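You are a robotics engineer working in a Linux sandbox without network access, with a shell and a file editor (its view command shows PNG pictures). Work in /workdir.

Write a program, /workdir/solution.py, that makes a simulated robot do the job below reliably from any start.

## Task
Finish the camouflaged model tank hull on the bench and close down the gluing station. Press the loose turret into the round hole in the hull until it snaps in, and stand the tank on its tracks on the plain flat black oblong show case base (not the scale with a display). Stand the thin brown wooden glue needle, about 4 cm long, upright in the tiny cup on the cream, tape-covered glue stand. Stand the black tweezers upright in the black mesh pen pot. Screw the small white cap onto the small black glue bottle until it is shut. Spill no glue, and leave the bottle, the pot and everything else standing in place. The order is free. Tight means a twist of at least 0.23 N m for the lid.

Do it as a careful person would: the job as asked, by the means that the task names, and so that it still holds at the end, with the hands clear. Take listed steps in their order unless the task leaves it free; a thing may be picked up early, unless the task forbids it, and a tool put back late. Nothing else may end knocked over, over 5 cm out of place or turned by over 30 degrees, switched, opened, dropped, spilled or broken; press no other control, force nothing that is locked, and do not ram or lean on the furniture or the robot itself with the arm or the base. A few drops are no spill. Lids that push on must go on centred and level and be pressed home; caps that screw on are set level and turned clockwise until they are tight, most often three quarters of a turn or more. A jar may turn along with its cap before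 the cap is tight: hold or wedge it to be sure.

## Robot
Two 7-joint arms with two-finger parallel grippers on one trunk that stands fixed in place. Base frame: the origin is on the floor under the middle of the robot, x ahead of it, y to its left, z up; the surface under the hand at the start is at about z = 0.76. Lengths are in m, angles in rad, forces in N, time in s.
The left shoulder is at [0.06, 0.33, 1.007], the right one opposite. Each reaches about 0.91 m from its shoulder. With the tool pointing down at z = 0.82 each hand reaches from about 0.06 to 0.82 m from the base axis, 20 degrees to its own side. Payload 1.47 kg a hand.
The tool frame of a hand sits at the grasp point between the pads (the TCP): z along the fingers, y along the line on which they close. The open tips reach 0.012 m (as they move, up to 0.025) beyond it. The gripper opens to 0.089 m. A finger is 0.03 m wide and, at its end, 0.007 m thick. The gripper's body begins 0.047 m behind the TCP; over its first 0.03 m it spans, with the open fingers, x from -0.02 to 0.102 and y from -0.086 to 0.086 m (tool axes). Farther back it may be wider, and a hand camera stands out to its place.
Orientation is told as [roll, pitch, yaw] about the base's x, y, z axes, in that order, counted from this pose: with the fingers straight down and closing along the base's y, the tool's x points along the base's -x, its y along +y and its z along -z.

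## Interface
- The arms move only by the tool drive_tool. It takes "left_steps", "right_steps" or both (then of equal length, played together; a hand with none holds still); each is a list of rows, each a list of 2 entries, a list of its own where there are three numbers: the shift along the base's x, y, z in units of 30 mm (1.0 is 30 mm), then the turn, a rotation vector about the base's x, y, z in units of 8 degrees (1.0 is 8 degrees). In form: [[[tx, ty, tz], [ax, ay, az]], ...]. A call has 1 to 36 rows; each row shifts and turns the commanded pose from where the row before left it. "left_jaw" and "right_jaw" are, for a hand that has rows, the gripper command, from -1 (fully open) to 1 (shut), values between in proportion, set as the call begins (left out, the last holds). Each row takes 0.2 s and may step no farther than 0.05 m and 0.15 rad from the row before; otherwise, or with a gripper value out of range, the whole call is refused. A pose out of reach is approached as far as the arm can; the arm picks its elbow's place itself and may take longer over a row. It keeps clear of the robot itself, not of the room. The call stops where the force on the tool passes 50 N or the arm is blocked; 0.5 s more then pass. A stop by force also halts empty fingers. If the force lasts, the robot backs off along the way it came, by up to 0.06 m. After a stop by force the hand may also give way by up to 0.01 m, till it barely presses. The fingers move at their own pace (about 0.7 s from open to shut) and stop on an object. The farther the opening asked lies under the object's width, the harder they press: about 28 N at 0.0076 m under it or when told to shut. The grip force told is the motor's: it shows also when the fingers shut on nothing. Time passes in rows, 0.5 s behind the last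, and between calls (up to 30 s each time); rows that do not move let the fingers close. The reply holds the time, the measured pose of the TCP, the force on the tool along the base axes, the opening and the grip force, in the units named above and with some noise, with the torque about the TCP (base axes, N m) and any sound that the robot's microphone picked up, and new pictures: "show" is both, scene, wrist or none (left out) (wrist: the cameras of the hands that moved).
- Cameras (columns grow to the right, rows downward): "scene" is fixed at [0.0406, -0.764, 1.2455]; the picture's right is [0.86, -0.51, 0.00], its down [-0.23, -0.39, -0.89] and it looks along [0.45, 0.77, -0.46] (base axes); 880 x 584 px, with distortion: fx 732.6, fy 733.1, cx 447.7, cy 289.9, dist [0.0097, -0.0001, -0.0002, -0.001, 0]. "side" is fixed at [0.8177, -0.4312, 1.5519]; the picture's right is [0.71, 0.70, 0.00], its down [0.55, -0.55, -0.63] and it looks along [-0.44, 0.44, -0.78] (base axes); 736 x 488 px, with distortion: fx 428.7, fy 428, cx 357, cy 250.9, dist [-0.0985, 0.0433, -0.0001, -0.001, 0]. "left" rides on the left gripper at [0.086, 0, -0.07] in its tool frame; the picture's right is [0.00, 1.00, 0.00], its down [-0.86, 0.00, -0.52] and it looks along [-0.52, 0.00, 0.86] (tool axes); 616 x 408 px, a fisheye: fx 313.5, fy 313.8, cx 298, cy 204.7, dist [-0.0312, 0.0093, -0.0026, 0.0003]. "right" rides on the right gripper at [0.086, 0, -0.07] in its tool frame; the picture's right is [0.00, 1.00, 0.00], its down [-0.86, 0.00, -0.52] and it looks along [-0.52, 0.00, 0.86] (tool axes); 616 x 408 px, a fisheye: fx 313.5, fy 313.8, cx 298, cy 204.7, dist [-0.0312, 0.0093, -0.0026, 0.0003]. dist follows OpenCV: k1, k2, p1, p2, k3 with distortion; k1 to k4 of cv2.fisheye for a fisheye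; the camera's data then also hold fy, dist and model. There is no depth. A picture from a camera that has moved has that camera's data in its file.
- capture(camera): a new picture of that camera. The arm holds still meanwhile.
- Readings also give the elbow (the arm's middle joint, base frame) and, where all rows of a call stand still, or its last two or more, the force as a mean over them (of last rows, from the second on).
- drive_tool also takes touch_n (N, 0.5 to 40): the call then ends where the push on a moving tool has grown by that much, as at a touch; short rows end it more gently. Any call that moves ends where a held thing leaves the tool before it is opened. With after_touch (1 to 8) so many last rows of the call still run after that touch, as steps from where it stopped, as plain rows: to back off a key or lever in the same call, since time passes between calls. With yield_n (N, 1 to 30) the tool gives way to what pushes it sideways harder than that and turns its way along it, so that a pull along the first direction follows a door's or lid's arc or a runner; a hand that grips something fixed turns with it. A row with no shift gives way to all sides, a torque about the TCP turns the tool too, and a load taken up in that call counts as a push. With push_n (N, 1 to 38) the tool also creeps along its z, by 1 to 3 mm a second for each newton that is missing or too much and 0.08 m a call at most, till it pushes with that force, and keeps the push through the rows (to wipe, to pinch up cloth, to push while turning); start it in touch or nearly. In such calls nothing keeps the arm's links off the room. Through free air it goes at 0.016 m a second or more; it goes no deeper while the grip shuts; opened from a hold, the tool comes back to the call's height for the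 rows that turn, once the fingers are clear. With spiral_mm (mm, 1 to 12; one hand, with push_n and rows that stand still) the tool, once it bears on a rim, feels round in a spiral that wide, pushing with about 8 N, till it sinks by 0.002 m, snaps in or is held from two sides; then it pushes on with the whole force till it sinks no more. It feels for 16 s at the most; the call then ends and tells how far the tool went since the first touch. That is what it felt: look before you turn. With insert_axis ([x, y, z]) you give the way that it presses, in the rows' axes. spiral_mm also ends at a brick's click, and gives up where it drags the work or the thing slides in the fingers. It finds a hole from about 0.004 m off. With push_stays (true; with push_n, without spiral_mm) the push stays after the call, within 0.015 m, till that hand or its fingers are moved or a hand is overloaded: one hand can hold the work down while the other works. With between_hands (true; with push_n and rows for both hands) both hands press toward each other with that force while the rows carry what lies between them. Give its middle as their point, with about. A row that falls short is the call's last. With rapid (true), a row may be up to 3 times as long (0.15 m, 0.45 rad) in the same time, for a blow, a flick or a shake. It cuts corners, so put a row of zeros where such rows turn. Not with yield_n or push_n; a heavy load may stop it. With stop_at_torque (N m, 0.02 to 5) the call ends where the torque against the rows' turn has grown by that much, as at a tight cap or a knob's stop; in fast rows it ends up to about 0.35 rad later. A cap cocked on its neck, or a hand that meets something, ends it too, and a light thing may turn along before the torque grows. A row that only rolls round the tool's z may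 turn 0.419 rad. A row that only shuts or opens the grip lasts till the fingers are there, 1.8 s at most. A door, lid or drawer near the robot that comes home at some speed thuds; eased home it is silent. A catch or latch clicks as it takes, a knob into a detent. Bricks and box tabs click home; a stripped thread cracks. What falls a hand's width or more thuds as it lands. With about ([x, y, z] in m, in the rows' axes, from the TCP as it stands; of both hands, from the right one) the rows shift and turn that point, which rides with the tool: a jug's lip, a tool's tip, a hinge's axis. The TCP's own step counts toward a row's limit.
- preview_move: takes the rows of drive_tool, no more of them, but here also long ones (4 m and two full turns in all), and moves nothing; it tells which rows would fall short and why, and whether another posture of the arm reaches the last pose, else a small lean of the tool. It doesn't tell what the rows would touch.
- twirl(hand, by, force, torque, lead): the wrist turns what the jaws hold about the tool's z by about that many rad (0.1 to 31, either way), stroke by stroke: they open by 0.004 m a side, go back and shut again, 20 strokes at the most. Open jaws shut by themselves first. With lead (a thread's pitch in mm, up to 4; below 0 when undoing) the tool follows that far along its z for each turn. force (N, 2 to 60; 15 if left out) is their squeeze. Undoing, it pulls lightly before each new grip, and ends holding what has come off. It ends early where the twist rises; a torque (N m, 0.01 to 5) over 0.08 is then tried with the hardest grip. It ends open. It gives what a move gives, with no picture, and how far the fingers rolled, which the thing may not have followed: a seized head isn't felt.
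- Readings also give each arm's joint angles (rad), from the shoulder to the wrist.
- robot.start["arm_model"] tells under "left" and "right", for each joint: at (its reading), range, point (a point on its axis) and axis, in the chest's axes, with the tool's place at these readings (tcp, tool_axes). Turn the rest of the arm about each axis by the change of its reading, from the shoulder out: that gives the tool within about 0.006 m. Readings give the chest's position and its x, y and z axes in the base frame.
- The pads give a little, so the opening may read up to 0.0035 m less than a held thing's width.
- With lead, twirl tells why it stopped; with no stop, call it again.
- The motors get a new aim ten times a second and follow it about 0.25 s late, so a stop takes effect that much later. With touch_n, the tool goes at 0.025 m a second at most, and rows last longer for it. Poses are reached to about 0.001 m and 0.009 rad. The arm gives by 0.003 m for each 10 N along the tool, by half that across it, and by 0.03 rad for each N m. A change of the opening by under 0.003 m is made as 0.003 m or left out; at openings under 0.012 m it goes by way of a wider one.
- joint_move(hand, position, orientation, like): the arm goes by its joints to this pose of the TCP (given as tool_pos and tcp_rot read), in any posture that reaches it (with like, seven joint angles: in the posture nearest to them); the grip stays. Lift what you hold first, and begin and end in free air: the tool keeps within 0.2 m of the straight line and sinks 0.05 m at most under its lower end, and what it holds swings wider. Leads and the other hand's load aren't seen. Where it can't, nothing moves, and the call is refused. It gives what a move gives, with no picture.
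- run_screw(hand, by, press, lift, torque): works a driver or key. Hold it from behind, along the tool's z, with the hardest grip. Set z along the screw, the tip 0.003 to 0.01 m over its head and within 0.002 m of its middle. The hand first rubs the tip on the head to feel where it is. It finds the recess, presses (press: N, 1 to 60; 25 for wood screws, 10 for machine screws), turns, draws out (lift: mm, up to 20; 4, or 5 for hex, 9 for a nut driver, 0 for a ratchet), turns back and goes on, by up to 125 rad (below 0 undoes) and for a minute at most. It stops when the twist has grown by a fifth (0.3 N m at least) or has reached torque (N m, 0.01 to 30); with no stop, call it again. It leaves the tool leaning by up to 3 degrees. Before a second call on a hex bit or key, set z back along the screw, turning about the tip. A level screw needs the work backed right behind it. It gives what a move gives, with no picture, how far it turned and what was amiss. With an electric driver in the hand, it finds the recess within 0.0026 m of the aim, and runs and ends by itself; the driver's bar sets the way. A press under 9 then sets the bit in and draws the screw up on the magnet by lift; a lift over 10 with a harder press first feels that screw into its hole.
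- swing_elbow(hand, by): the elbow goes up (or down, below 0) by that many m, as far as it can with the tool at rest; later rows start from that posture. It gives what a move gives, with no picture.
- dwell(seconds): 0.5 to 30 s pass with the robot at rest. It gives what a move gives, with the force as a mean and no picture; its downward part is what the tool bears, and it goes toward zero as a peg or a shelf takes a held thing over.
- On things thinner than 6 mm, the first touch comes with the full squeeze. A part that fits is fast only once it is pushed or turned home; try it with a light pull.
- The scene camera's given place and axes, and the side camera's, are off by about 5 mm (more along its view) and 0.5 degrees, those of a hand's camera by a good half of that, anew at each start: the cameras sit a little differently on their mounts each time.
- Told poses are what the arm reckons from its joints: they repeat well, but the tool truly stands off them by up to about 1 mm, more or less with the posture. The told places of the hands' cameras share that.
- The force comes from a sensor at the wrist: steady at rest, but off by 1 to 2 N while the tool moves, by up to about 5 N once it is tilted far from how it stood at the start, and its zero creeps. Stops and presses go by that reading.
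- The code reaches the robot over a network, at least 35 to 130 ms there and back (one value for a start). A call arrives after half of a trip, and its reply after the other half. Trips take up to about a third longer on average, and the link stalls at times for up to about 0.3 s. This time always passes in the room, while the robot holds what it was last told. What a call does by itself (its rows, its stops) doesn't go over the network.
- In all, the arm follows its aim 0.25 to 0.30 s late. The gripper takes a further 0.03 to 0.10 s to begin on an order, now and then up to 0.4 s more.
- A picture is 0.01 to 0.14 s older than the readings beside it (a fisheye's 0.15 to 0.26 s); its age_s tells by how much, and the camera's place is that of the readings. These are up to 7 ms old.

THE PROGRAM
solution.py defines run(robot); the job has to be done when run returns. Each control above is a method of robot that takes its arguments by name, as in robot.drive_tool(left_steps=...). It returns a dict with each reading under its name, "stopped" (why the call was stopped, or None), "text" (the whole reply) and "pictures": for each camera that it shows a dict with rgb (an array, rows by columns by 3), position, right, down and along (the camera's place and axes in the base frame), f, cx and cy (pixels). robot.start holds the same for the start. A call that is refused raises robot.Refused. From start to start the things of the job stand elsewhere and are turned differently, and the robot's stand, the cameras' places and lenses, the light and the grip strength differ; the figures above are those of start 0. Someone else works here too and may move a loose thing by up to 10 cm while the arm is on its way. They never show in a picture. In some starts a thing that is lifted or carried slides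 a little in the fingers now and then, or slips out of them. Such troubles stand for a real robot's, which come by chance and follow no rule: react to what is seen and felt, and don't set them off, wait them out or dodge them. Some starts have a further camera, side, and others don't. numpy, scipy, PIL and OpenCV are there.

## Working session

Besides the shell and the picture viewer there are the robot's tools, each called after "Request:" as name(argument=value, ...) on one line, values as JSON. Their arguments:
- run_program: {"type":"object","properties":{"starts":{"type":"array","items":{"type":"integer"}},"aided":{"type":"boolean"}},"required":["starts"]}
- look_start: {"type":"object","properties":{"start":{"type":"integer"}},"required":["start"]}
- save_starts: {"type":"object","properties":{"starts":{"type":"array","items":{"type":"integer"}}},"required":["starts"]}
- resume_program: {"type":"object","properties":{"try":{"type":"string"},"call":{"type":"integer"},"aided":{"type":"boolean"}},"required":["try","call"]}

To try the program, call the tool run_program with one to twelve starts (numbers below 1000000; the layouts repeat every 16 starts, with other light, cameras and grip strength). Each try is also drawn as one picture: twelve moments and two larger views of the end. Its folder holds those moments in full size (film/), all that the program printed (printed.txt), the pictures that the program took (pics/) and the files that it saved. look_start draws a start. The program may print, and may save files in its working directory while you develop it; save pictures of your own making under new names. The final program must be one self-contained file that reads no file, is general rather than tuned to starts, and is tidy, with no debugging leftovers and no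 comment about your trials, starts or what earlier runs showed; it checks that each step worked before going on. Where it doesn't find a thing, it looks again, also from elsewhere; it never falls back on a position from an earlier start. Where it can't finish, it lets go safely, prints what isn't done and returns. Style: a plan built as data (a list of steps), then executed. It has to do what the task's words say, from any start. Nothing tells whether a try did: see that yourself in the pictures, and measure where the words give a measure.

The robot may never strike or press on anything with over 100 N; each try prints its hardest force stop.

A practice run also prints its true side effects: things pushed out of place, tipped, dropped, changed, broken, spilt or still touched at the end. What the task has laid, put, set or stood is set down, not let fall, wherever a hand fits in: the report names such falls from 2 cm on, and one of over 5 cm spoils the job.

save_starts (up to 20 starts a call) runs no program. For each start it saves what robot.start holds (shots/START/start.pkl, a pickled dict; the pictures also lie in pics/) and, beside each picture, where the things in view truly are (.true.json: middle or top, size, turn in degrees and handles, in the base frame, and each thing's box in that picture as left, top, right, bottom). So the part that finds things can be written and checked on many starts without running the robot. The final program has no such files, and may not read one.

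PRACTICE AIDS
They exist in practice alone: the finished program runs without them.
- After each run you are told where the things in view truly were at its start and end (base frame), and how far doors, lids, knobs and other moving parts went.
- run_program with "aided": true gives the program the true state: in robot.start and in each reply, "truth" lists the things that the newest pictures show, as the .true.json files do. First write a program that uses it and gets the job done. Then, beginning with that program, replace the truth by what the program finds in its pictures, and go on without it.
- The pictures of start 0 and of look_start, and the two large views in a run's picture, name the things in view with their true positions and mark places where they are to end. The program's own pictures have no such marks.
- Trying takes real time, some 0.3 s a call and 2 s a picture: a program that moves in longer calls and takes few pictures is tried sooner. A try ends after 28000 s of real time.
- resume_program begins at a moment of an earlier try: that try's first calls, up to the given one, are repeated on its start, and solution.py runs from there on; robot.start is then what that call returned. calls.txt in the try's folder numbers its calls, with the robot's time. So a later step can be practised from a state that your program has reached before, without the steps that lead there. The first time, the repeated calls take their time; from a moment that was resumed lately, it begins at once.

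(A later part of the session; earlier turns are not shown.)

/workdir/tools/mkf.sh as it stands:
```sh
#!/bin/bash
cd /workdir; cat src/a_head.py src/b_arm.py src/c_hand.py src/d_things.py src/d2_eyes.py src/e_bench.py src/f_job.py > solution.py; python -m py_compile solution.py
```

```bash
cd /workdir; cat src/e_bench.py; cat dev/truth.py dev/trace.py dev/resume_base.py
```

```text
# ------------------------------------------------------------------------------------- the bench

LOOK_TILT = 31 * DEG                        # the hand's camera then looks straight down
SURVEY = [(0.31, 0.31), (0.49, 0.46), (0.6, 0.31), (0.58, 0.1), (0.31, 0.1)]      # for the left hand; the right mirrors it
UNKNOWN = 0.93                              # what hasn't been looked at counts as filled up to here
BEYOND = [(oblong(1.2, 0.4) + [0.5, y], UNKNOWN) for y in (-0.72, 0.72)] + [(oblong(0.3, 1.8) + [1.0, 0], UNKNOWN)]


def overhead(point, heading, height=0.17):
    """The pose in which the hand's camera looks straight down at the point."""
    return pose_for(point + UP * height, heading, LOOK_TILT, EYE)


class Bench:
    """The two hands, and what they have seen on the bench."""

    def __init__(self, robot):
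        readings = dict(robot.start)
        self.hands = [Hand(robot, side, readings) for side in ("left", "right")]
        self.hands[0].other, self.hands[1].other = self.hands[::-1]
        self.mounts = {}
        self.things = {}
        self.vain_spots = {name: [] for name in LOOKS}      # where a close look didn't show the thing
        self.tried = []                         # the last poses of the ways taken in this attempt
        self.mishaps = []                       # those of attempts that went wrong

    def room(self, *without):
        if not self.things:
            return Room([(oblong(1.0, 1.8, 0.15), UNKNOWN)])
        return Room(BEYOND + [(thing.spread(outline), thing.place[2] + height)
                              for name, thing in self.things.items() if name not in without
                              for outline, height in BLOCKS[name]])

    def plan(self, ways, *touching, then=None):
        """Routes to the ways, the best first; ways on which something went wrong count as worse."""
        def troubles(pose):
            return sum(norm(pose[:3] - other[:3]) < 0.02 and abs(tool_axes(pose) - tool_axes(other)).max() < 0.07
                       for other in self.mishaps)

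        ways = [replace(way, cost=way.cost + 2 * troubles(way.poses[-1])) for way in ways]
        return plan_routes(self.room(), self.room(*touching), ways, then)

    def reach(self, ways, *touching, then=None):
        """Bring a hand to the first pose of the best of the ways, and return that way."""
        for route in self.plan(ways, *touching, then=then)[:20]:
            self.tried.append(route.way.poses[-1])
            if route.way.hand.travel(self.room(), route):
                return route.way
            self.tried.pop()
        raise Setback("the arm has no free way")

    def park(self, hand):
        """Take the hand aside, with its elbow outward, and open it."""
        def elbow_inward(route):
            return 25 * max(0.39 - abs(hand.chain.forward(route.trail[-1])[2][1]), 0)

        if norm(hand.place - hand.rest) > 0.1:
            self.reach([Way(hand, [pose_for(hand.rest, heading, LOOK_TILT)], hand.gap) for heading in circle(8)],
                       then=elbow_inward)
        if hand.gap < WIDE_OPEN - 0.003:
            hand.set_gap(WIDE_OPEN)

    def hover(self, hands, point, height):
        """Bring one of the hands to where its camera looks straight down on the point, and return that hand."""
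        return self.reach([Way(hand, [overhead(point, heading, height)], WIDE_OPEN)
                           for hand in hands for heading in circle(8)]).hand

    def close_look(self, hand, name):
        return located(name, View(hand.picture(), self.mounts[hand]), self.things[name])

    def survey(self, shift):
        """Views that cover the whole bench."""
        views = []
        for hand in self.hands:
            self.park(hand.other)
            pictures = [self.hover([hand], np.array([x + shift, np.sign(hand.rest[1]) * y + shift, BENCH]), 0.32).picture()
                        for x, y in SURVEY]
            if hand not in self.mounts:
                self.mounts[hand] = Mount(pictures)
            views += [View(picture, self.mounts[hand]) for picture in pictures]
        self.park(self.hands[-1])
        return views

    def search(self, *names):
        """Look over the whole bench for the things, and again from other places for those that don't show."""
        for shift in (0.0, 0.045, -0.045):
            views = self.survey(shift)
            finds = {name: found(name, views, self.vain_spots[name]) for name in names}
            self.things.update((name, thing) for name, thing in finds.items() if thing)
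            names = [name for name in names if not finds[name]]
            if not names:
                return
        raise Missing(*names)

    def where(self, name):
        if name not in self.things:
            self.search(name)
        return self.things[name]

    def approach(self, name, ways_to, then=None):
        """Bring a hand to the first pose of a way to the thing, and fit the way to what it sees from there."""
        for _ in range(5):
            thing = self.where(name)
            way = self.reach(ways_to(thing), name, then=then)
            seen = self.close_look(way.hand, name)
            if seen:
                self.things[name] = seen
                if norm(seen.place - thing.place) < 0.008 and abs(wrap(seen.angle - thing.angle)) < 0.15:
                    return replace(way, poses=[seen.like(thing, pose) for pose in way.poses])
            else:
                self.vain_spots[name].append(thing.spot)
                self.mishaps.append(self.tried[-1])
            self.park(way.hand)
            if not seen:
                self.search(name)
        raise Missing(name)

    def inspect(self, name, hands):
        """Have one of the hands take a close look at the thing, and return that hand."""
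        return self.approach(name, lambda thing: [Way(hand, [overhead(thing.place, heading)], WIDE_OPEN)
                                                  for hand in hands for heading in circle(8)]).hand

    def confirm(self, former, name, expected):
        """Check by sight, from other sides if need be, that the former thing has become the named one."""
        del self.things[former]
        self.things[name] = expected
        for _ in range(3):
            hand = self.hover(self.hands, expected.place, 0.15 + max(height for _, height in BLOCKS[name]))
            seen = self.close_look(hand, name)
            if seen and norm(seen.place - expected.place) < 0.02:
                return
            self.mishaps.append(self.tried[-1])
            self.park(hand)
        self.things[former] = self.things.pop(name)
        raise Setback(f"no {name} is to be seen")

    def stand_clear(self):
        """Put down what is held where it was taken, let go, and take both hands away."""
        for hand in sorted(self.hands, key=lambda hand: -hand.place[2]):
            if hand.hold and hand.gap > hand.hold.width / 2:
                try:
                    self.put_back(hand)
                except Setback as setback:
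                    print(f"could not put the {hand.hold.name} back: {setback}")
            hand.hold = None
            if hand.place[2] < AIRY and hand.gap < WIDE_OPEN - 0.003:
                hand.set_gap(min(hand.gap + 0.01, WIDE_OPEN))
                hand.go(moved(hand.pose, UP * 0.07))
            self.park(hand)

    def put_back(self, hand):
        pose = hand.hold.pose
        self.reach([Way(hand, [moved(pose, UP * 0.07), moved(pose, UP * 0.008)], hand.gap)])
        hand.touch(moved(pose, -UP * 0.004), 2.5)
        self.things[hand.hold.name] = hand.hold.thing

# ---- development: eyes that use the truth
import pickle, time
def true_thing(T,name):
    def g(n): return T.get(n)
    def xy(t,z): return level(t.get('centre',t.get('top')),z)
    if name=='cap' and g('lid'):
        t=g('lid'); return Thing(xy(t,t['foot_top_z'][0])) if t['tilt']<10 else None
    if name in('bottle','capped bottle') and g('lens glue bottle'): return Thing(xy(g('lens glue bottle'),BENCH))
    if name=='turret' and g('model turret'):
        t=g('model turret'); a=(t['yaw']-90)*DEG; return Thing(xy(t,t['foot_top_z'][0])-0.026*compass(a),a) if t['tilt']<12 else None
    if name in('hull','tank') and g('model tank hull'):
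        t=g('model tank hull'); a=(t['yaw']-90)*DEG; return Thing(xy(t,t['foot_top_z'][0])+0.0035*compass(a),a) if t['tilt']<12 else None
    if name in('case','tank on its base'):
        t=g('show case') or g('case^')
        if t: return Thing(xy(t,BENCH),(t['yaw']+90)*DEG)
    if name=='tweezers' and g('black tweezers'):
        t=g('black tweezers'); return Thing(xy(t,t['foot_top_z'][0]),t['yaw']*DEG) if BENCH-0.005<t['centre'][2]<0.79 else None
    if name=='needle' and g('glue needle'):
        t=g('glue needle'); return Thing(xy(t,t['foot_top_z'][0]),(t['yaw']+90)*DEG) if BENCH-0.005<t['centre'][2]<0.79 else None
    if name in('pot','filled pot'):
        t=g('pen pot') or g('pen pot^')
        if t and (name=='pot' or g('black tweezers') and norm(xy(g('black tweezers'),0)-xy(t,0))<0.04): return Thing(xy(t,BENCH))
    if name in('cup','filled cup') and g('glue cup^'):
        t=g('glue cup^')
        if name=='cup' or g('glue needle') and norm(xy(g('glue needle'),0)-xy(t,0))<0.008 and g('glue needle')['centre'][2]>0.79: return Thing(xy(t,t['top'][2]))
    if name=='stand':
        t=g('taped glue stand')
        if t: return Thing(xy(t,BENCH),t['yaw']*DEG)
        if g('glue cup^'): return Thing(xy(g('glue cup^'),BENCH)+[-0.004,0.002,0],-97*DEG)
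    if name=='curing box':
        if g('curing box'): return Thing(xy(g('curing box'),BENCH),math.pi)
        if g('curing box power switch'): return Thing(xy(g('curing box power switch'),BENCH)+[0.055,-0.065,0],math.pi)
def true_ref(T,n):
    t=true_thing(T,n)
    if t is None: return t
    if n=='needle': return Thing(t.point(-0.01125),t.angle)
    if n=='curing box': return Thing(t.spread(np.array([0.055,-0.065,0])),t.angle)
    if n in('cup','filled cup'): return Thing(t.place+[0.0021,-0.0003,0],0)
    return t

# ---- development: trace
import builtins
def print(*a,**k):
    with open('trace.txt','a') as f: builtins.print(*a,file=f,**k)
    if not str(a[0]).startswith('  ') and not str(a[0]).startswith('done'): builtins.print(*a,**k)
def _trace():
    v0=Hand.travel
    def travel(self,room,route):
        r=v0(self,room,route)
        if not r: print('   barred',self.side,route.by_joints,np.round(route.way.poses[0],3),self.readings.get('text','')[:200] if not route.by_joints else '')
        elif abs(self.joints-route.trail[12 if route.by_joints else 36]).max()>0.4: print('   posture off',np.round(self.joints,2),np.round(route.trail[12 if route.by_joints else 36],2))
        return r
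    Hand.travel=travel
    def pp(p): return '%s %s'%(np.round(p[:3],4),np.round(p[3:]/DEG))
    r0=Bench.reach
    def reach(self,ways,*touching,then=None):
        t=time.process_time(); w=r0(self,ways,*touching,then=then)
        print('   reach',touching,w.hand.side,pp(w.poses[0]),'->',pp(w.poses[-1]) if len(w.poses)>1 else '','cost %.1f cpu %.1f t %.0f'%(w.cost,time.process_time()-t,w.hand.readings['time_s']))
        if w.hand.hold and SHOOT: w.hand.picture()
        return w
    Bench.reach=reach
    t0=Hand.touch
    def touch(self,pose,force=3.0):
        r=t0(self,pose,force); print('   touch',r,pp(self.pose),'aim z %.4f'%pose[2],'F',self.read('wrist_force'),'gap',self.gap); return r
    Hand.touch=touch
    p0=Hand.press
    def press(self,rows,force):
        r=p0(self,rows,force); print('   press',pp(self.pose),'F',self.read('wrist_force')); return r
    Hand.press=press
    c0=Hand.call
    def call(self,control,**k):
        r=c0(self,control,**k)
        if r.get('heard'): print('   heard',r['heard'],'t %.0f'%r['time_s'])
        return r
    Hand.call=call
    li0=Hand.lift
    def lift(self):
        r=li0(self); print('   lift',r); return r
    Hand.lift=lift
    g0=Hand.set_gap
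    def set_gap(self,gap):
        g0(self,gap)
        if gap==0: print('   shut',self.side,self.gap,pp(self.pose),'F',self.read('wrist_force'))
    Hand.set_gap=set_gap
    N=[0]; last={}; now={}
    def picture(hand):
        rep=hand.robot.capture(camera=hand.side); d=dict(rep['pictures'][hand.side])
        d['state']={k:v for k,v in hand.readings.items() if k not in('pictures','text','arm_model')}; d['state']['truth']=rep.get('truth'); d['side']=hand.side; d['held']=hand.hold.name if hand.hold else None
        if 'rgb' in d: pickle.dump(d,open('%03d_%s.pkl'%(N[0],'held' if hand.hold else 'v'),'wb'))
        T={t['name']+('' if 'centre' in t else '^'):t for t in rep.get('truth') or []}; now.update(T)
        for k,t in T.items():
            if 'centre' in t and 'yaw' in t and not any(w in k for w in('wheel','stowage','hatch','scrap','card')):
                o=last.get(k)
                if o and (norm(np.subtract(o['centre'],t['centre']))>0.0025 or abs(wrap((o['yaw']-t['yaw'])*DEG))>0.07): print('      [%d t=%.0f] %s: %s %s -> %s %s tilt %s'%(N[0],hand.readings['time_s'],k,o['centre'],o['yaw'],t['centre'],t['yaw'],t['tilt'])); last[k]=t
                elif not o: last[k]=t
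        N[0]+=1
        return d
    Hand.picture=picture
    def versus(name,seen):
        t=true_ref(now,name)
        if not seen: return 'None'
        return '%s %.0f'%(np.round(seen.place[:2],4),seen.angle/DEG)+(' err %s %.1f'%(np.round((seen.place-t.place)[:2]*1e3,1),wrap(seen.angle-t.angle)/DEG*(LOOKS[name].turns>1)) if t else '')
    global found,located
    f0,l0,th0=found,located,Look.thing; score=[0]
    def thing(self,s,*a): score[0]=s.score; return th0(self,s,*a)
    Look.thing=thing
    def found(name,views,vain):
        r=f0(name,views,vain); print('   found',name,'%.2f'%score[0],versus(name,r)); return r
    def located(name,view,expected):
        r=l0(name,view,expected); print('   located [%d]'%(N[0]-1),name,'%.2f'%score[0] if r else [round(s.score,2) for s in LOOKS[name].sightings(view,expected.spot,0.03,3)],versus(name,r)); return r
    global twist
    w0=twist
    def twist(h,a):
        r=w0(h,a); print('   twist %.3f'%r); return r
SHOOT=False
_trace()

ARM_MODEL={'left': {'at': [0.66846, -0.35971, -0.27925, 2.19213, -0.10088, 1.29783, -2.70823], 'range': [[-3.05433, 3.05433], [-2.02458, 2.05949], [-3.05433, 3.05433], [-0.05236, 3.15905], [-3.05433, 3.05433], [-1.65806, 3.10669], [-3.05433, 3.05433]], 'point': [[0.06, 0.33, 0.0], [0.06, 0.33, 0.0], [-0.021, 0.3939, 0.2742], [0.0251, 0.376, 0.292], [0.3466, 0.2358, 0.2739], [0.3466, 0.2358, 0.2739], [0.4155, 0.2039, 0.1769]], 'axis': [[0.0, 0.0, -1.0], [0.6197, 0.7848, 0.0], [0.2763, -0.2182, -0.936], [0.3932, 0.9143, -0.0971], [-0.8739, 0.4044, 0.2697], [0.42, 0.9075, -0.0001], [0.0001, 0.0, 1.0]], 'slides': [False, False, False, False, False, False, False], 'tcp': [0.4155, 0.2039, 0.0271], 'tool_axes': [[-1.0, 0.0, 0.0001], [0.0, 1.0, 0.0], [-0.0001, 0.0, -1.0]]}, 'right': {'at': [1.05558, -0.36565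, -0.37158, 2.02615, -0.13073, 1.46136, -2.42199], 'range': [[-3.05433, 3.05433], [-2.02458, 2.05949], [-3.05433, 3.05433], [-0.05236, 3.15905], [-3.05433, 3.05433], [-1.65806, 3.10669], [-3.05433, 3.05433]], 'point': [[0.06, -0.33, 0.0], [0.06, -0.33, 0.0], [0.0084, -0.4212, 0.2736], [0.0475, -0.3908, 0.2911], [0.3162, -0.168, 0.3293], [0.3162, -0.168, 0.3293], [0.3731, -0.118, 0.2321]], 'axis': [[0.0, 0.0, 1.0], [-0.8702, 0.4927, 0.0], [-0.1762, -0.3112, 0.9339], [-0.6437, 0.7541, 0.1299], [0.7463, 0.6562, -0.1115], [-0.6603, 0.751, 0.0003], [-0.0019, -0.0012, -1.0]], 'slides': [False, False, False, False, False, False, False], 'tcp': [0.3728, -0.1181, 0.0823], 'tool_axes': [[-1.0, -0.0017, 0.0019], [-0.0017, 1.0, -0.0012], [-0.0019, -0.0012, -1.0]]}}
def resumed(robot):
    st=dict(robot.start); st['arm_model']=ARM_MODEL
    class P:
        start=st; Refused=robot.Refused
        def __getattr__(s,n): return getattr(robot,n)
    return P()
```

```bash
cd /workdir; cat src/f_job.py
```

```text
# ------------------------------------------------------------------------- taking and carrying

PEG_PLAY, PEG_LENGTH = 0.0012, 0.0048       # of the turret in its hole
TIP = 0.0252                                # from the TCP to the ends of the nearly shut fingers


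@dataclass
class Grip:
    """How a thing is taken.  The lowest corner of the fingertips goes to the point (along, up) of the thing."""
    along: float
    up: float
    slants: list                            # (heading from the thing's direction, tilt, cost)
    gap: float
    width: float                            # the opening when it is held
    bite: float                             # how far the fingers press on after they have met the bench
    balls: list                             # (x, y, z, radius) round the thing, in its own axes


UPRIGHT = [(0, 0, 0), (math.pi, 0, 0)]
GRIPS = {
    "cap": Grip(0, 0.004, [(heading, 0, 0) for heading in circle(12)], 0.033, 0.0172, None, [(0, 0, 0.009, 0.01)]),
    "turret": Grip(0, 0.0075, UPRIGHT, 0.042, 0.0335, None,
                   [(x, 0, 0.011, 0.011) for x in (-0.014, 0, 0.012)] + [(x, 0, 0.012, 0.005) for x in (0.04, 0.06, 0.075)]),
    "tank": Grip(0, DECK + 0.002, UPRIGHT, 0.046, 0.0335, None,
                 [(x, y, 0.011, 0.012) for x in (-0.045, -0.015, 0.015, 0.042) for y in (-0.015, 0.015)]),
    "tweezers": Grip(-0.056, 0, [(0, tilt * DEG, 0) for tilt in (50, 38, 25, 12, 0)]
                     + [(math.pi, -tilt * DEG, 0) for tilt in (25, 12, 0)],
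                     0.02, 0.0028, -0.0005, [(x, 0, 0.0045, 0.005) for x in np.linspace(-0.066, 0.066, 9)]),
    "needle": Grip(0.0008, 0, [(0, 63 * DEG, 0), (0, 57 * DEG, 2.5), (0, 49 * DEG, 5)],
                   0.0135, 0.0035, 0.003, [(x, 0, 0.002, 0.002) for x in (-0.004, 0.011, 0.027)]),
}


class Hold:
    """A thing in a hand, which took it at the pose."""

    def __init__(self, name, thing, pose):
        grip, across = GRIPS[name], tool_axes(pose)[:, 1]
        centring = across * (across @ (pose[:3] - thing.point(grip.along)))
        self.name, self.thing, self.pose, self.width = name, Thing(thing.place + centring, thing.angle), pose, grip.width
        balls = np.array(grip.balls, float)
        self.balls = np.c_[self.in_tool(self.thing.spread(balls[:, :3])), balls[:, 3]]

    def in_tool(self, points):
        return (points - self.pose[:3]) @ tool_axes(self.pose)

    def standing(self, point, angle):
        """The pose in which the thing's foot is at the point, turned to the angle."""
        return Thing(point, angle).like(self.thing, self.pose)

    def on_end(self, along, up, point, heading, lean=0.0):
        """The pose in which the thing stands on its point (along, up), its top leaning back from the heading."""
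        side = np.sign(math.cos(self.pose[3] - self.thing.angle))
        tilt = self.pose[4] - side * math.pi / 2 + lean
        return pose_for(point, heading, tilt, self.in_tool(self.thing.point(along, up)))


def pinching(point, heading, tilt):
    """The pose that brings the lowest corner of the fingertips to the point."""
    return pose_for(point, heading, tilt, (-0.0148 * np.sign(tilt), 0, TIP))


def grip_ways(name, thing, hands):
    grip, ways = GRIPS[name], []
    for turned, tilt, cost in grip.slants:
        pose = pinching(thing.point(grip.along, grip.up), thing.angle + turned, tilt)
        poses = [overhead(thing.place, pose[3]), moved(pose, UP * 0.035), pose]
        ways += [Way(hand, poses, grip.gap, cost) for hand in hands]
    return ways


def take(bench, name, way):
    """From the way's first pose, go down to the thing, which may lie on top of something, and shut the fingers."""
    hand, grip, (_, above, pose) = way.hand, GRIPS[name], way.poses
    hand.set_gap(way.gap)
    hand.go(above)
    hand.touch(pose if grip.bite is None else moved(pose, -UP * 0.004), 2.5)
    higher = max(hand.place[2] - pose[2] - 0.0015, 0)
    if higher > 0.027:
        raise Setback(f"the hand met something on its way down to the {name}")
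    if grip.bite:
        hand.line(moved(hand.pose, -UP * grip.bite))
    hand.set_gap(0)
    if not 0.5 < hand.gap / grip.width < 1.5:
        raise Setback(f"the fingers shut to {hand.gap:.4f} m, which is not the {name}")
    thing = bench.things.pop(name)
    hand.hold = Hold(name, Thing(thing.point(0, higher), thing.angle), hand.pose)


def carry(bench, name, target, placings):
    """Take the thing to the first pose of one of the placings at the target, and return that way."""
    def onward(route):
        hand, pose = route.way.hand, route.way.poses[-1]
        hold, room = Hold(name, bench.things[name], pose), bench.room(name)
        ways = placings(hand, hold, bench.things[target])
        ways = feasible(bench.room(name, target), cleared(room, ways, hold.width, hold.balls))
        return min((route.cost for route in hand.direct_routes(room, ways, pose, route.trail[-1], hold.width, hold.balls)),
                   default=20.0)

    bench.where(target)
    bench.park(bench.inspect(name, bench.hands))
    hand = bench.plan(grip_ways(name, bench.things[name], bench.hands), name, then=onward)[0].way.hand
    bench.inspect(target, [hand])
    take(bench, name, bench.approach(name, lambda thing: grip_ways(name, thing, [hand]), then=onward))
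    return bench.reach(placings(hand, hand.hold, bench.things[target]), target)


def release(hand, gap):
    hand.hold = None
    hand.set_gap(gap)
    hand.go(moved(hand.pose, UP * 0.05))
    hand.set_gap(WIDE_OPEN)


def peck(hand, pose, play, depth):
    """Feel for a hole whose rim the load would meet at the pose: first on the rim, then where it is likeliest to be."""
    spots = np.mgrid[-4:4.1:0.25, -4:4.1:0.25, :1].reshape(3, -1).T * play
    chance = np.exp(-norm(spots) / play)
    near = norm(spots[:, None] - spots) < play
    rim, height, spot = pose[2], hand.place[2], tool_axes(pose)[:, 1] * 5 * play
    for _ in range(28):
        hand.go(raised(hand.pose, height), raised(moved(pose, spot), height))
        if not hand.touch(moved(pose, spot - UP * (depth + 0.008))):
            raise Setback(f"there was nothing under the {hand.hold.name}")
        if hand.place[2] < rim - 0.7 * depth:
            return
        rim = max(rim, hand.place[2])
        chance[norm((pose[:3] + spots - hand.place)[:, :2]) < play] *= 0.2
        height, spot = rim + 0.004, spots[(near @ chance).argmax()]
    raise Setback(f"the {hand.hold.name} would not go in")


# ------------------------------------------------------------------------------------- the steps

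def set_cap(bench):
    """Set the cap on the bottle's neck and turn it onto the thread."""
    stroke = 195 * DEG

    def placings(hand, hold, bottle):
        poses = [hold.standing(bottle.point(0, BOTTLE_TOP), angle) for angle in circle(12)]
        return [Way(hand, [moved(pose, UP * 0.02), pose, pose - [0, 0, 0.01, stroke, 0]], hold.width) for pose in poses]

    way = carry(bench, "cap", "bottle", placings)
    hand = way.hand
    peck(hand, way.poses[1], 0.001, 0.01)
    hand.press([[0, 0, 0, 0, 0, -stroke / 24]] * 24, 18)
    release(hand, 0.033)
    return Thing(level(hand.place, BENCH))


def twist(hand, axis):
    """The moment on the hand about the upright line through the point."""
    return hand.read("moment")[2] + np.cross(hand.place - axis, hand.read("wrist_force"))[2]


def tighten_cap(bench):
    """One hand holds the bottle low down while the other turns the cap, stroke by stroke, till it is tight."""
    name, stroke = "capped bottle", 0.7

    def nip(bottle, up, heading, tilt):
        return pinching(bottle.point(0, up) + compass(heading) * 0.004 * np.sign(tilt), heading, tilt)

    def holdings(bottle):
        poses = [nip(bottle, 0.018, heading, tilt * DEG) for heading in circle(24) for tilt in (65, 58)]
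        return [Way(hand, [overhead(bottle.place, pose[3], 0.22), moved(pose, UP * 0.07), pose], 0.04)
                for hand in bench.hands for pose in poses]

    def turnings(bottle, hands):
        ways = []
        for heading in circle(24):
            for tilt in np.array([-45, -35, -28, 42, 52, 62]) * DEG:
                first, last = (nip(bottle, 0.058, heading + side * stroke / 2, tilt) for side in (1, -1))
                ways += [Way(hand, [moved(first, -tool_axes(first)[:, 2] * 0.05), first, last], 0.028) for hand in hands]
        return ways

    def partner_cost(route):
        costs, balls = partners[route.way.hand.other]
        holder = route.way.hand.balls(route.trail[-1], 0.027)
        return (costs + crowding(balls, holder).max(-1)).min() if len(costs) else math.inf

    partners = {}
    for hand in bench.hands:
        routes = hand.joint_routes(bench.room(), feasible(bench.room(name), turnings(bench.where(name), [hand])))
        partners[hand] = (np.array([route.cost for route in routes]),
                          np.array([hand.balls(route.trail[::4], 0.028) for route in routes]))
    way = bench.approach(name, holdings, then=partner_cost)
    holder, hand, bottle = way.hand, way.hand.other, bench.things[name]
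    holder.set_gap(way.gap)
    holder.go(way.poses[1], moved(way.poses[2], UP * 0.025))
    if holder.touch(way.poses[2], 4) and holder.place[2] > way.poses[2][2] + 0.003:
        raise Setback("the hand met something on its way down to the bottle")
    holder.set_gap(0)
    if abs(holder.gap - 0.0265) > 0.003:
        raise Setback("the hand did not get hold of the bottle")
    hand.set_gap(0.028)
    back, first, _ = bench.reach(turnings(bottle, [hand]), name).poses
    axis = bottle.point(0, 0.068)
    hand.go(first)
    for _ in range(14):
        hand.set_gap(0)
        if abs(hand.gap - GRIPS["cap"].width) > 0.002:
            tight = False
            hand.set_gap(0.028)
            break
        slack = twist(hand, axis)
        stopped = hand.drive([[0, 0, 0, 0, 0, -stroke / 20]] * 20, about=(axis - hand.place).tolist(),
                             stop_at_torque=0.3)["stopped"]
        if stopped:
            hand.drive([[0, 0, 0, 0, 0, -0.012]] * 3 + [[0] * 6] * 2, about=(axis - hand.place).tolist())
        tight = twist(hand, axis) - slack > 0.27
        hand.set_gap(0.028)
        hand.go(first)
        if tight:
            break
    hand.go(back)
    bench.park(hand)
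    if not tight:
        raise Setback("the cap did not get tight")
    release(holder, 0.04)
    return bottle


def set_turret(bench):
    """Set the turret's peg into the hole, with the gun forward if the arm can."""
    def placings(hand, hold, hull):
        poses = [hold.standing(hull.point(0, DECK), hull.angle + turned) for turned in (0, math.pi)]
        return [Way(hand, [moved(pose, UP * 0.016), moved(pose, UP * 0.005)], hold.width, cost) for pose, cost in zip(poses, (0, 3))]

    way = carry(bench, "turret", "hull", placings)
    peck(way.hand, moved(way.poses[1], -UP * 0.005), PEG_PLAY, PEG_LENGTH)
    release(way.hand, 0.046)
    return bench.things["hull"]


def press_turret(bench):
    """Press on the turret with the shut fingers, then lift it a little: once it has snapped in, the hull comes along."""
    way = bench.approach("tank", lambda tank: grip_ways("tank", tank, bench.hands))
    hand, tank, (_, above, pose) = way.hand, bench.things["tank"], way.poses
    for _ in range(3):
        hand.go(above)
        hand.set_gap(0)
        if not hand.touch(pose):
            raise Setback("there was no turret under the fingers")
        hand.press(np.zeros((12, 6)), 34)
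        hand.go(above)
        unloaded = hand.lift()
        take(bench, "tank", way)
        bench.things["tank"], seat = tank, hand.pose
        hand.go(moved(seat, UP * 0.004))
        if unloaded - hand.lift() > 0.65:
            hand.touch(moved(seat, -UP * 0.002))
            release(hand, 0.046)
            return tank
        hand.go(moved(seat, UP * 0.012))
        peck(hand, moved(pose, UP * PEG_LENGTH), PEG_PLAY, PEG_LENGTH)
        release(hand, 0.046)
    raise Setback("the turret did not snap in")


def stand_tank(bench):
    """Lift the tank by its turret and set it down in the middle of the show case base."""
    def placings(hand, hold, case):
        poses = [hold.standing(case.point(0, CASE_TOP), case.angle + turned) for turned in (0, math.pi)]
        return [Way(hand, [moved(pose, UP * 0.016), pose], hold.width) for pose in poses]

    way = carry(bench, "tank", "case", placings)
    hand, pose = way.hand, way.poses[1]
    if not hand.touch(moved(pose, -UP * 0.008)):
        raise Setback("the tank did not come to stand on the base")
    release(hand, 0.046)
    return bench.things["case"]


def stand_tweezers(bench):
    """Lower the tweezers, tips first, to the floor of the pot, and let them lean on its rim."""
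    def placings(hand, hold, pot):
        return [Way(hand, [hold.on_end(0.07, 0.0045, pot.point(0, up) - compass(heading) * aside * np.sign(lean), heading, lean)
                           for aside, up in ((0, POT_TOP + 0.02), (0.011, POT_FLOOR))], 0.02)
                for heading in circle(12) for lean in (12 * DEG, -12 * DEG)]

    way = carry(bench, "tweezers", "pot", placings)
    hand, (above, pose) = way.hand, way.poses
    hand.go(pose + (above - pose) * 0.9, step=0.01)
    if not hand.touch(moved(pose, -UP * 0.01), 2) or hand.place[2] > pose[2] + 0.012:
        raise Setback("the tweezers did not come to the floor of the pot")
    release(hand, 0.02)
    return bench.things["pot"]


def stand_needle(bench):
    """Lower the needle, pin first, till it is just off the cup's floor, leaning a little toward the near rim."""
    def placings(hand, hold, cup):
        ways = []
        for heading in circle(24):
            for lean in (9 * DEG, -9 * DEG):
                toward = -compass(heading) * np.sign(lean)
                tips = cup.point(0, CUP_DEPTH + 0.015), cup.point(0, CUP_DEPTH), cup.point(0, 0.002) + 0.001 * toward
                ways.append(Way(hand, [hold.on_end(0.0288, 0.001, tip, heading, lean) for tip in tips], 0.0135, 3 + 3 * toward[0]))
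        return ways

    way = carry(bench, "needle", "cup", placings)
    way.hand.go(*way.poses[1:], step=0.008)
    release(way.hand, 0.0135)
    return bench.things["cup"]


@dataclass
class Step:
    """A step works on its target and returns where the result, which takes the target's place, has to show."""
    name: str
    do: callable
    target: str
    result: str
    needs: str = None                       # the step that has to be done first


PLAN = [
    Step("set the cap on the bottle", set_cap, "bottle", "capped bottle"),
    Step("screw the cap tight", tighten_cap, "capped bottle", "capped bottle", needs="set the cap on the bottle"),
    Step("stand the tweezers in the pen pot", stand_tweezers, "pot", "filled pot"),
    Step("stand the needle in the glue cup", stand_needle, "cup", "filled cup"),
    Step("set the turret into the hull", set_turret, "hull", "tank"),
    Step("press the turret home", press_turret, "tank", "tank", needs="set the turret into the hull"),
    Step("stand the tank on the show case base", stand_tank, "case", "tank on its base", needs="press the turret home"),
]


def work(bench, step):
    """Do the step and check its result.  A thing that slips on the way may still have come to where it belongs."""
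    try:
        expected = step.do(bench)
    except Slip as slip:
        if step.target == step.result:
            raise
        print(f"setback, {step.name}: {slip}")
        bench.stand_clear()
        expected = bench.things[step.target]
    bench.confirm(step.target, step.result, expected)


def attempt(bench, step, done):
    """Try the step once, keep the set of steps that are done up to date, and take the hands away."""
    bench.tried.clear()
    try:
        work(bench, step)
        done.add(step.name)
        print(f"done: {step.name}")
    except Setback as setback:
        print(f"setback, {step.name}: {setback}")
        bench.mishaps += bench.tried
        for earlier in PLAN:
            if isinstance(setback, Missing) and earlier.result in setback.args:
                done.discard(earlier.name)
                bench.things.pop(earlier.result, None)
    try:
        bench.stand_clear()
    except Setback as setback:
        print(f"setback on standing clear: {setback}")


def run(robot):
    bench, done = Bench(robot), set()
    try:
        bench.search("curing box", "bottle", "pot", "case", "hull", "cup", "turret", "cap", "tweezers", "needle")
    except Setback as setback:
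        print(f"setback on looking round: {setback}")
    for _ in range(3):
        for step in PLAN:
            for _ in range(2):
                if step.name not in done and (not step.needs or step.needs in done):
                    attempt(bench, step, done)
    for step in PLAN:
        if step.name not in done:
            print(f"not done: {step.name}")
```

```bash
cd /workdir; tools/mkf.sh; wc solution.py
```

```text
 1512  8713 73497 solution.py
```

Request:
run_program(starts=[26,27,28,29])

```text
start 26: the program ran to its end; ended at 612 s after 377 calls; force stops 0; side effects: none; picture: runs/041_start26/film.png
truly, at the start (base frame, m): model tank hull middle [0.331, 0.148, 0.771], turned 165.0 degrees; case top [0.316, 0.278, 0.772], turned -92.0 degrees; glue needle middle [0.273, 0.175, 0.762], turned -90.0 degrees; glue cup top [0.331, 0.009, 0.779], turned -90.0 degrees; black tweezers middle [0.227, -0.072, 0.764], turned 82.0 degrees; pen pot top [0.654, -0.178, 0.764], turned -148.0 degrees; lens glue bottle middle [0.528, -0.121, 0.796], turned 156.0 degrees; model road wheel middle [0.384, -0.03, 0.766], turned 83.0 degrees; holographic foil sheet middle [0.345, -0.091, 0.76], its own corners [[0.282, -0.065, 0.76], [0.299, -0.142, 0.765], [0.408, -0.118, 0.76], [0.391, -0.04, 0.76]], 100% lying open; small parts tin middle [0.38, -0.016, 0.769], turned -90.0 degrees; used foil sheet middle [0.36, -0.162, 0.76], its own corners [[0.309, -0.143, 0.76], [0.323, -0.201, 0.76], [0.41, -0.181, 0.76], [0.397, -0.122, 0.76]], 100% lying open; model road wheel middle [0.396, -0.008, 0.766], turned 87.0 degrees; curing box power switch middle [0.495, -0.315, 0.866], turned to 8.0 degrees (shut 8.0, open -8.0); lid middle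 [0.48, -0.17, 0.768], turned -90.0 degrees; clear backing film middle [0.288, -0.146, 0.76], its own corners [[0.271, -0.124, 0.76], [0.284, -0.173, 0.76], [0.305, -0.167, 0.76], [0.292, -0.119, 0.76]], 100% lying open; taped glue stand middle [0.327, 0.011, 0.779], turned -97.0 degrees
truly, at the end (base frame, m): model tank hull middle [0.311, 0.28, 0.783], turned 90.0 degrees; case top [0.316, 0.277, 0.772], turned -92.0 degrees; glue needle middle [0.329, 0.008, 0.795], turned 75.0 degrees; glue cup top [0.331, 0.009, 0.779], turned -90.0 degrees; black tweezers middle [0.657, -0.204, 0.832], turned 91.0 degrees; pen pot top [0.654, -0.178, 0.764], turned -147.0 degrees; lens glue bottle middle [0.531, -0.119, 0.796], turned 142.0 degrees; curing box start button middle [0.495, -0.44, 0.867], slid to -0.0 (shut 0.0, open 0.004); curing box power switch middle [0.495, -0.315, 0.866], turned to 8.0 degrees (shut 8.0, open -8.0); nearly empty bag of model parts middle [0.325, 0.404, 0.765]; model turret middle [0.341, 0.28, 0.796], turned 90.0 degrees; curing box cord middle [0.367, -0.574, 0.775]; curing box middle [0.55, -0.38, 0.812], turned -90.0 degrees; show case middle [0.316, 0.277, 0.766], turned -92.0 degrees; curing box drawer middle [0.499, -0.38, 0.782], slid to 0.0 (shut 0.0, open 0.15); dusting brush middle [0.462, 0.395, 0.765], turned -86.0 degrees
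truly, parts that move: curing box power switch turns from 8 (shut) to -8 (open) degrees: 8 at the start, 8 to 8 on the way, 8 at the end; curing box start button slides from 0 (shut) to 4 (open) mm: -0 at the start, -0 to -0 on the way, -0 at the end; zero button slides from 0 (shut) to 4 (open) mm: -0 at the start, -0 to -0 on the way, -0 at the end; count button slides from 0 (shut) to 5 (open) mm: -0 at the start, -0 to -0 on the way, -0 at the end; curing box drawer slides from 0 (shut) to 150 (open) mm: 0 at the start, 0 to 0 on the way, 0 at the end; fume fan switch turns from 8 (shut) to -8 (open) degrees: 8 at the start, 8 to 8 on the way, 8 at the end; fan rotor turns from 0 (shut) to 360 (open) degrees: 0 at the start, 0 to 0 on the way, 0 at the end; black tweezers leaf turns from 0 (shut) to 2 (open) degrees: -0 at the start, -0 to 0.1 on the way, -0 at the end
done: set the cap on the bottle
done: screw the cap tight
done: stand the tweezers in the pen pot
done: stand the needle in the glue cup
setback, set the turret into the hull: the turret slipped out of the fingers
setback, set the turret into the hull: no tank is to be seen
done: set the turret into the hull
done: press the turret home
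done: stand the tank on the show case base

start 27: the program ran to its end; ended at 718 s after 458 calls; force stops 0; side effects: none; picture: runs/041_start27/film.png
truly, at the start (base frame, m): model tank hull middle [0.33, 0.09, 0.771], turned 14.0 degrees; case top [0.254, 0.244, 0.772], turned -95.0 degrees; glue needle middle [0.273, 0.125, 0.762], turned -90.0 degrees; glue cup top [0.331, -0.041, 0.779], turned -90.0 degrees; black tweezers middle [0.242, -0.299, 0.764], turned -58.0 degrees; pen pot top [0.637, -0.231, 0.764], turned 59.0 degrees; lens glue bottle middle [0.25, -0.127, 0.796], turned 81.0 degrees; curing box power switch middle [0.495, -0.365, 0.866], turned to 8.0 degrees (shut 8.0, open -8.0); lid middle [0.48, -0.22, 0.768], turned -90.0 degrees; model stowage box middle [0.405, 0.03, 0.761], turned 20.0 degrees; used foil sheet middle [0.36, -0.212, 0.76], its own corners [[0.309, -0.193, 0.76], [0.323, -0.251, 0.76], [0.41, -0.231, 0.76], [0.397, -0.172, 0.76]], 100% lying open; foil snippet middle [0.416, 0.008, 0.76], its own corners [[0.408, 0.017, 0.76], [0.406, 0.001, 0.76], [0.424, -0.001, 0.76], [0.426, 0.015, 0.76]], 100% lying open; foil offcut middle [0.458, 0.001, 0.76], its own corners [[0.43, 0.041, 0.76], [0.439, -0.043, 0.76], [0.483, -0.039, 0.76], [0.485, 0.047, 0.76]], 100% lying open; grey turret tray middle [0.585, 0.215, 0.768], turned -90.0 degrees; foil snippet middle [0.415, -0.012, 0.76], its own corners [[0.405, -0.008, 0.76], [0.407, -0.02, 0.76], [0.425, -0.016, 0.76], [0.423, -0.004, 0.76]], 100% lying open; curing box middle [0.55, -0.43, 0.812], turned -90.0 degrees
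truly, at the end (base frame, m): model tank hull middle [0.273, 0.242, 0.783], turned -95.0 degrees; case top [0.254, 0.244, 0.772], turned -95.0 degrees; glue needle middle [0.329, -0.04, 0.795], turned -104.0 degrees; glue cup top [0.331, -0.041, 0.779], turned -90.0 degrees; black tweezers middle [0.657, -0.217, 0.832], turned -150.0 degrees; pen pot top [0.636, -0.232, 0.764], turned 59.0 degrees; lens glue bottle middle [0.252, -0.123, 0.796], turned 74.0 degrees; curing box start button middle [0.495, -0.49, 0.867], slid to -0.0 (shut 0.0, open 0.004); curing box power switch middle [0.495, -0.365, 0.866], turned to 8.0 degrees (shut 8.0, open -8.0); nearly empty bag of model parts middle [0.325, 0.354, 0.765]; model turret middle [0.243, 0.245, 0.796], turned -96.0 degrees; curing box middle [0.55, -0.43, 0.812], turned -90.0 degrees; curing box drawer middle [0.499, -0.43, 0.782], slid to 0.0 (shut 0.0, open 0.15); curing box cord middle [0.367, -0.624, 0.775]; dusting brush middle [0.462, 0.345, 0.765], turned -86.0 degrees; show case middle [0.254, 0.244, 0.766], turned -95.0 degrees
truly, parts that move: curing box power switch turns from 8 (shut) to -8 (open) degrees: 8 at the start, 8 to 8 on the way, 8 at the end; curing box start button slides from 0 (shut) to 4 (open) mm: -0 at the start, -0 to -0 on the way, -0 at the end; zero button slides from 0 (shut) to 4 (open) mm: -0 at the start, -0 to -0 on the way, -0 at the end; count button slides from 0 (shut) to 5 (open) mm: -0 at the start, -0 to -0 on the way, -0 at the end; black tweezers leaf turns from 0 (shut) to 2 (open) degrees: -0 at the start, -0 to 0.7 on the way, -0 at the end; curing box drawer slides from 0 (shut) to 150 (open) mm: 0 at the start, 0 to 0 on the way, 0 at the end; fume fan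 switch turns from 8 (shut) to -8 (open) degrees: 8 at the start, 8 to 8 on the way, 8 at the end; fan rotor turns from 0 (shut) to 360 (open) degrees: 0 at the start, 0 to 0 on the way, 0 at the end
done: set the cap on the bottle
done: screw the cap tight
done: stand the tweezers in the pen pot
done: stand the needle in the glue cup
done: set the turret into the hull
done: press the turret home
setback, stand the tank on the show case base: the tank slipped out of the fingers
setback, stand the tank on the show case base: no tank on its base is to be seen
setback, stand the tank on the show case base: nowhere to be seen: case
done: stand the tank on the show case base

start 28: the program ran to its end; ended at 460 s after 268 calls; force stops 0; side effects: none; picture: runs/041_start28/film.png
truly, at the start (base frame, m): model tank hull middle [0.346, 0.051, 0.771], turned -95.0 degrees; case top [0.35, 0.203, 0.772], turned -178.0 degrees; glue needle middle [0.273, 0.125, 0.762], turned -90.0 degrees; glue cup top [0.331, -0.041, 0.779], turned -90.0 degrees; black tweezers middle [0.225, -0.147, 0.764], turned 126.0 degrees; pen pot top [0.636, -0.247, 0.764], turned -118.0 degrees; lens glue bottle middle [0.615, -0.161, 0.796], turned 134.0 degrees; curing box power switch middle [0.495, -0.365, 0.866], turned to 8.0 degrees (shut 8.0, open -8.0); lid middle [0.48, -0.22, 0.768], turned -90.0 degrees; used foil sheet middle [0.36, -0.212, 0.76], its own corners [[0.309, -0.193, 0.76], [0.323, -0.251, 0.76], [0.41, -0.231, 0.76], [0.397, -0.172, 0.76]], 100% lying open; holographic foil sheet middle [0.345, -0.141, 0.76], its own corners [[0.282, -0.115, 0.76], [0.299, -0.192, 0.765], [0.408, -0.168, 0.76], [0.391, -0.09, 0.76]], 100% lying open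; clear backing film middle [0.288, -0.196, 0.76], its own corners [[0.271, -0.174, 0.76], [0.284, -0.223, 0.76], [0.305, -0.217, 0.76], [0.292, -0.169, 0.76]], 100% lying open; foil snippet middle [0.416, 0.008, 0.76], its own corners [[0.408, 0.017, 0.76], [0.406, 0.001, 0.76], [0.424, -0.001, 0.76], [0.426, 0.015, 0.76]], 100% lying open; model road wheel middle [0.384, -0.08, 0.766], turned 83.0 degrees; show case middle [0.35, 0.203, 0.766], turned -178.0 degrees; foil snippet middle [0.415, -0.012, 0.76], its own corners [[0.405, -0.008, 0.76], [0.407, -0.02, 0.76], [0.425, -0.016, 0.76], [0.423, -0.004, 0.76]], 100% lying open
truly, at the end (base frame, m): model tank hull middle [0.351, 0.2, 0.783], turned -178.0 degrees; case top [0.35, 0.203, 0.772], turned -178.0 degrees; glue needle middle [0.329, -0.04, 0.795], turned -111.0 degrees; glue cup top [0.331, -0.041, 0.779], turned -90.0 degrees; black tweezers middle [0.65, -0.269, 0.833], turned 119.0 degrees; pen pot top [0.636, -0.247, 0.764], turned -118.0 degrees; lens glue bottle middle [0.619, -0.161, 0.796], turned 122.0 degrees; curing box start button middle [0.495, -0.49, 0.867], slid to -0.0 (shut 0.0, open 0.004); curing box power switch middle [0.495, -0.365, 0.866], turned to 8.0 degrees (shut 8.0, open -8.0); nearly empty bag of model parts middle [0.325, 0.354, 0.765]; curing box middle [0.55, -0.43, 0.812], turned -90.0 degrees; curing box drawer middle [0.499, -0.43, 0.782], slid to 0.0 (shut 0.0, open 0.15); curing box cord middle [0.367, -0.624, 0.775]; model turret middle [0.351, 0.23, 0.796], turned -179.0 degrees; dusting brush middle [0.462, 0.345, 0.765], turned -86.0 degrees; inspection card middle [0.49, 0.52, 0.76], turned -97.0 degrees
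truly, parts that move: curing box power switch turns from 8 (shut) to -8 (open) degrees: 8 at the start, 8 to 8 on the way, 8 at the end; curing box start button slides from 0 (shut) to 4 (open) mm: -0 at the start, -0 to -0 on the way, -0 at the end; zero button slides from 0 (shut) to 4 (open) mm: -0 at the start, -0 to -0 on the way, -0 at the end; count button slides from 0 (shut) to 5 (open) mm: -0 at the start, -0 to -0 on the way, -0 at the end; curing box drawer slides from 0 (shut) to 150 (open) mm: 0 at the start, 0 to 0 on the way, 0 at the end; fume fan switch turns from 8 (shut) to -8 (open) degrees: 8 at the start, 8 to 8 on the way, 8 at the end; fan rotor turns from 0 (shut) to 360 (open) degrees: 0 at the start, 0 to 0 on the way, 0 at the end; black tweezers leaf turns from 0 (shut) to 2 (open) degrees: -0 at the start, -0 to -0 on the way, -0 at the end
done: set the cap on the bottle
done: screw the cap tight
done: stand the tweezers in the pen pot
done: stand the needle in the glue cup
done: set the turret into the hull
done: press the turret home
done: stand the tank on the show case base

start 29: the program ran to its end; ended at 620 s after 411 calls; force stops 0; side effects: none; picture: runs/041_start29/film.png
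truly, at the start (base frame, m): model tank hull middle [0.394, 0.142, 0.771], turned 180.0 degrees; case top [0.306, 0.272, 0.772], turned -76.0 degrees; glue needle middle [0.273, 0.175, 0.762], turned -90.0 degrees; glue cup top [0.331, 0.009, 0.779], turned -90.0 degrees; black tweezers middle [0.319, -0.256, 0.764], turned -10.0 degrees; pen pot top [0.635, -0.199, 0.764], turned 160.0 degrees; lens glue bottle middle [0.513, -0.223, 0.796], turned -59.0 degrees; curing box power switch middle [0.495, -0.315, 0.866], turned to 8.0 degrees (shut 8.0, open -8.0); show case middle [0.306, 0.272, 0.766], turned -76.0 degrees; foil snippet middle [0.416, 0.058, 0.76], its own corners [[0.408, 0.067, 0.76], [0.406, 0.051, 0.76], [0.424, 0.049, 0.76], [0.426, 0.065, 0.76]], 100% lying open; lid middle [0.48, -0.17, 0.768], turned -90.0 degrees; foil offcut middle [0.458, 0.051, 0.76], its own corners [[0.43, 0.091, 0.76], [0.439, 0.007, 0.76], [0.483, 0.011, 0.76], [0.485, 0.097, 0.76]], 100% lying open; curing box start button middle [0.495, -0.44, 0.867], slid to -0.0 (shut 0.0, open 0.004); foil snippet middle [0.415, 0.038, 0.76], its own corners [[0.405, 0.042, 0.76], [0.407, 0.03, 0.76], [0.425, 0.034, 0.76], [0.423, 0.046, 0.76]], 100% lying open; used foil sheet middle [0.36, -0.162, 0.76], its own corners [[0.309, -0.143, 0.76], [0.323, -0.201, 0.76], [0.41, -0.181, 0.76], [0.397, -0.122, 0.76]], 100% lying open; curing box middle [0.55, -0.38, 0.812], turned -90.0 degrees
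truly, at the end (base frame, m): model tank hull middle [0.302, 0.27, 0.783], turned 103.0 degrees; case top [0.306, 0.272, 0.772], turned -76.0 degrees; glue needle middle [0.329, 0.009, 0.795], turned 109.0 degrees; glue cup top [0.331, 0.009, 0.779], turned -90.0 degrees; black tweezers middle [0.651, -0.219, 0.832], turned 116.0 degrees; pen pot top [0.635, -0.199, 0.764], turned 160.0 degrees; lens glue bottle middle [0.518, -0.223, 0.796], turned -68.0 degrees; curing box start button middle [0.495, -0.44, 0.867], slid to -0.0 (shut 0.0, open 0.004); curing box power switch middle [0.495, -0.315, 0.866], turned to 8.0 degrees (shut 8.0, open -8.0); nearly empty bag of model parts middle [0.325, 0.404, 0.765]; model turret middle [0.332, 0.276, 0.796], turned 101.0 degrees; curing box cord middle [0.367, -0.574, 0.775]; curing box middle [0.55, -0.38, 0.812], turned -90.0 degrees; show case middle [0.306, 0.272, 0.766], turned -76.0 degrees; dusting brush middle [0.462, 0.395, 0.765], turned -86.0 degrees; curing box drawer middle [0.499, -0.38, 0.782], slid to 0.0 (shut 0.0, open 0.15)
truly, parts that move: curing box power switch turns from 8 (shut) to -8 (open) degrees: 8 at the start, 8 to 8 on the way, 8 at the end; curing box start button slides from 0 (shut) to 4 (open) mm: -0 at the start, -0 to -0 on the way, -0 at the end; zero button slides from 0 (shut) to 4 (open) mm: -0 at the start, -0 to -0 on the way, -0 at the end; count button slides from 0 (shut) to 5 (open) mm: -0 at the start, -0 to -0 on the way, -0 at the end; curing box drawer slides from 0 (shut) to 150 (open) mm: 0 at the start, 0 to 0 on the way, 0 at the end; fume fan switch turns from 8 (shut) to -8 (open) degrees: 8 at the start, 8 to 8 on the way, 8 at the end; black tweezers leaf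 turns from 0 (shut) to 2 (open) degrees: -0 at the start, -0 to 1.9 on the way, -0 at the end; fan rotor turns from 0 (shut) to 360 (open) degrees: 0 at the start, 0 to 0 on the way, 0 at the end
setback, set the cap on the bottle: the cap would not go in
done: set the cap on the bottle
done: screw the cap tight
setback, stand the tweezers in the pen pot: the right arm was at the end of its reach
done: stand the tweezers in the pen pot
done: stand the needle in the glue cup
done: set the turret into the hull
done: press the turret home
done: stand the tank on the show case base
```

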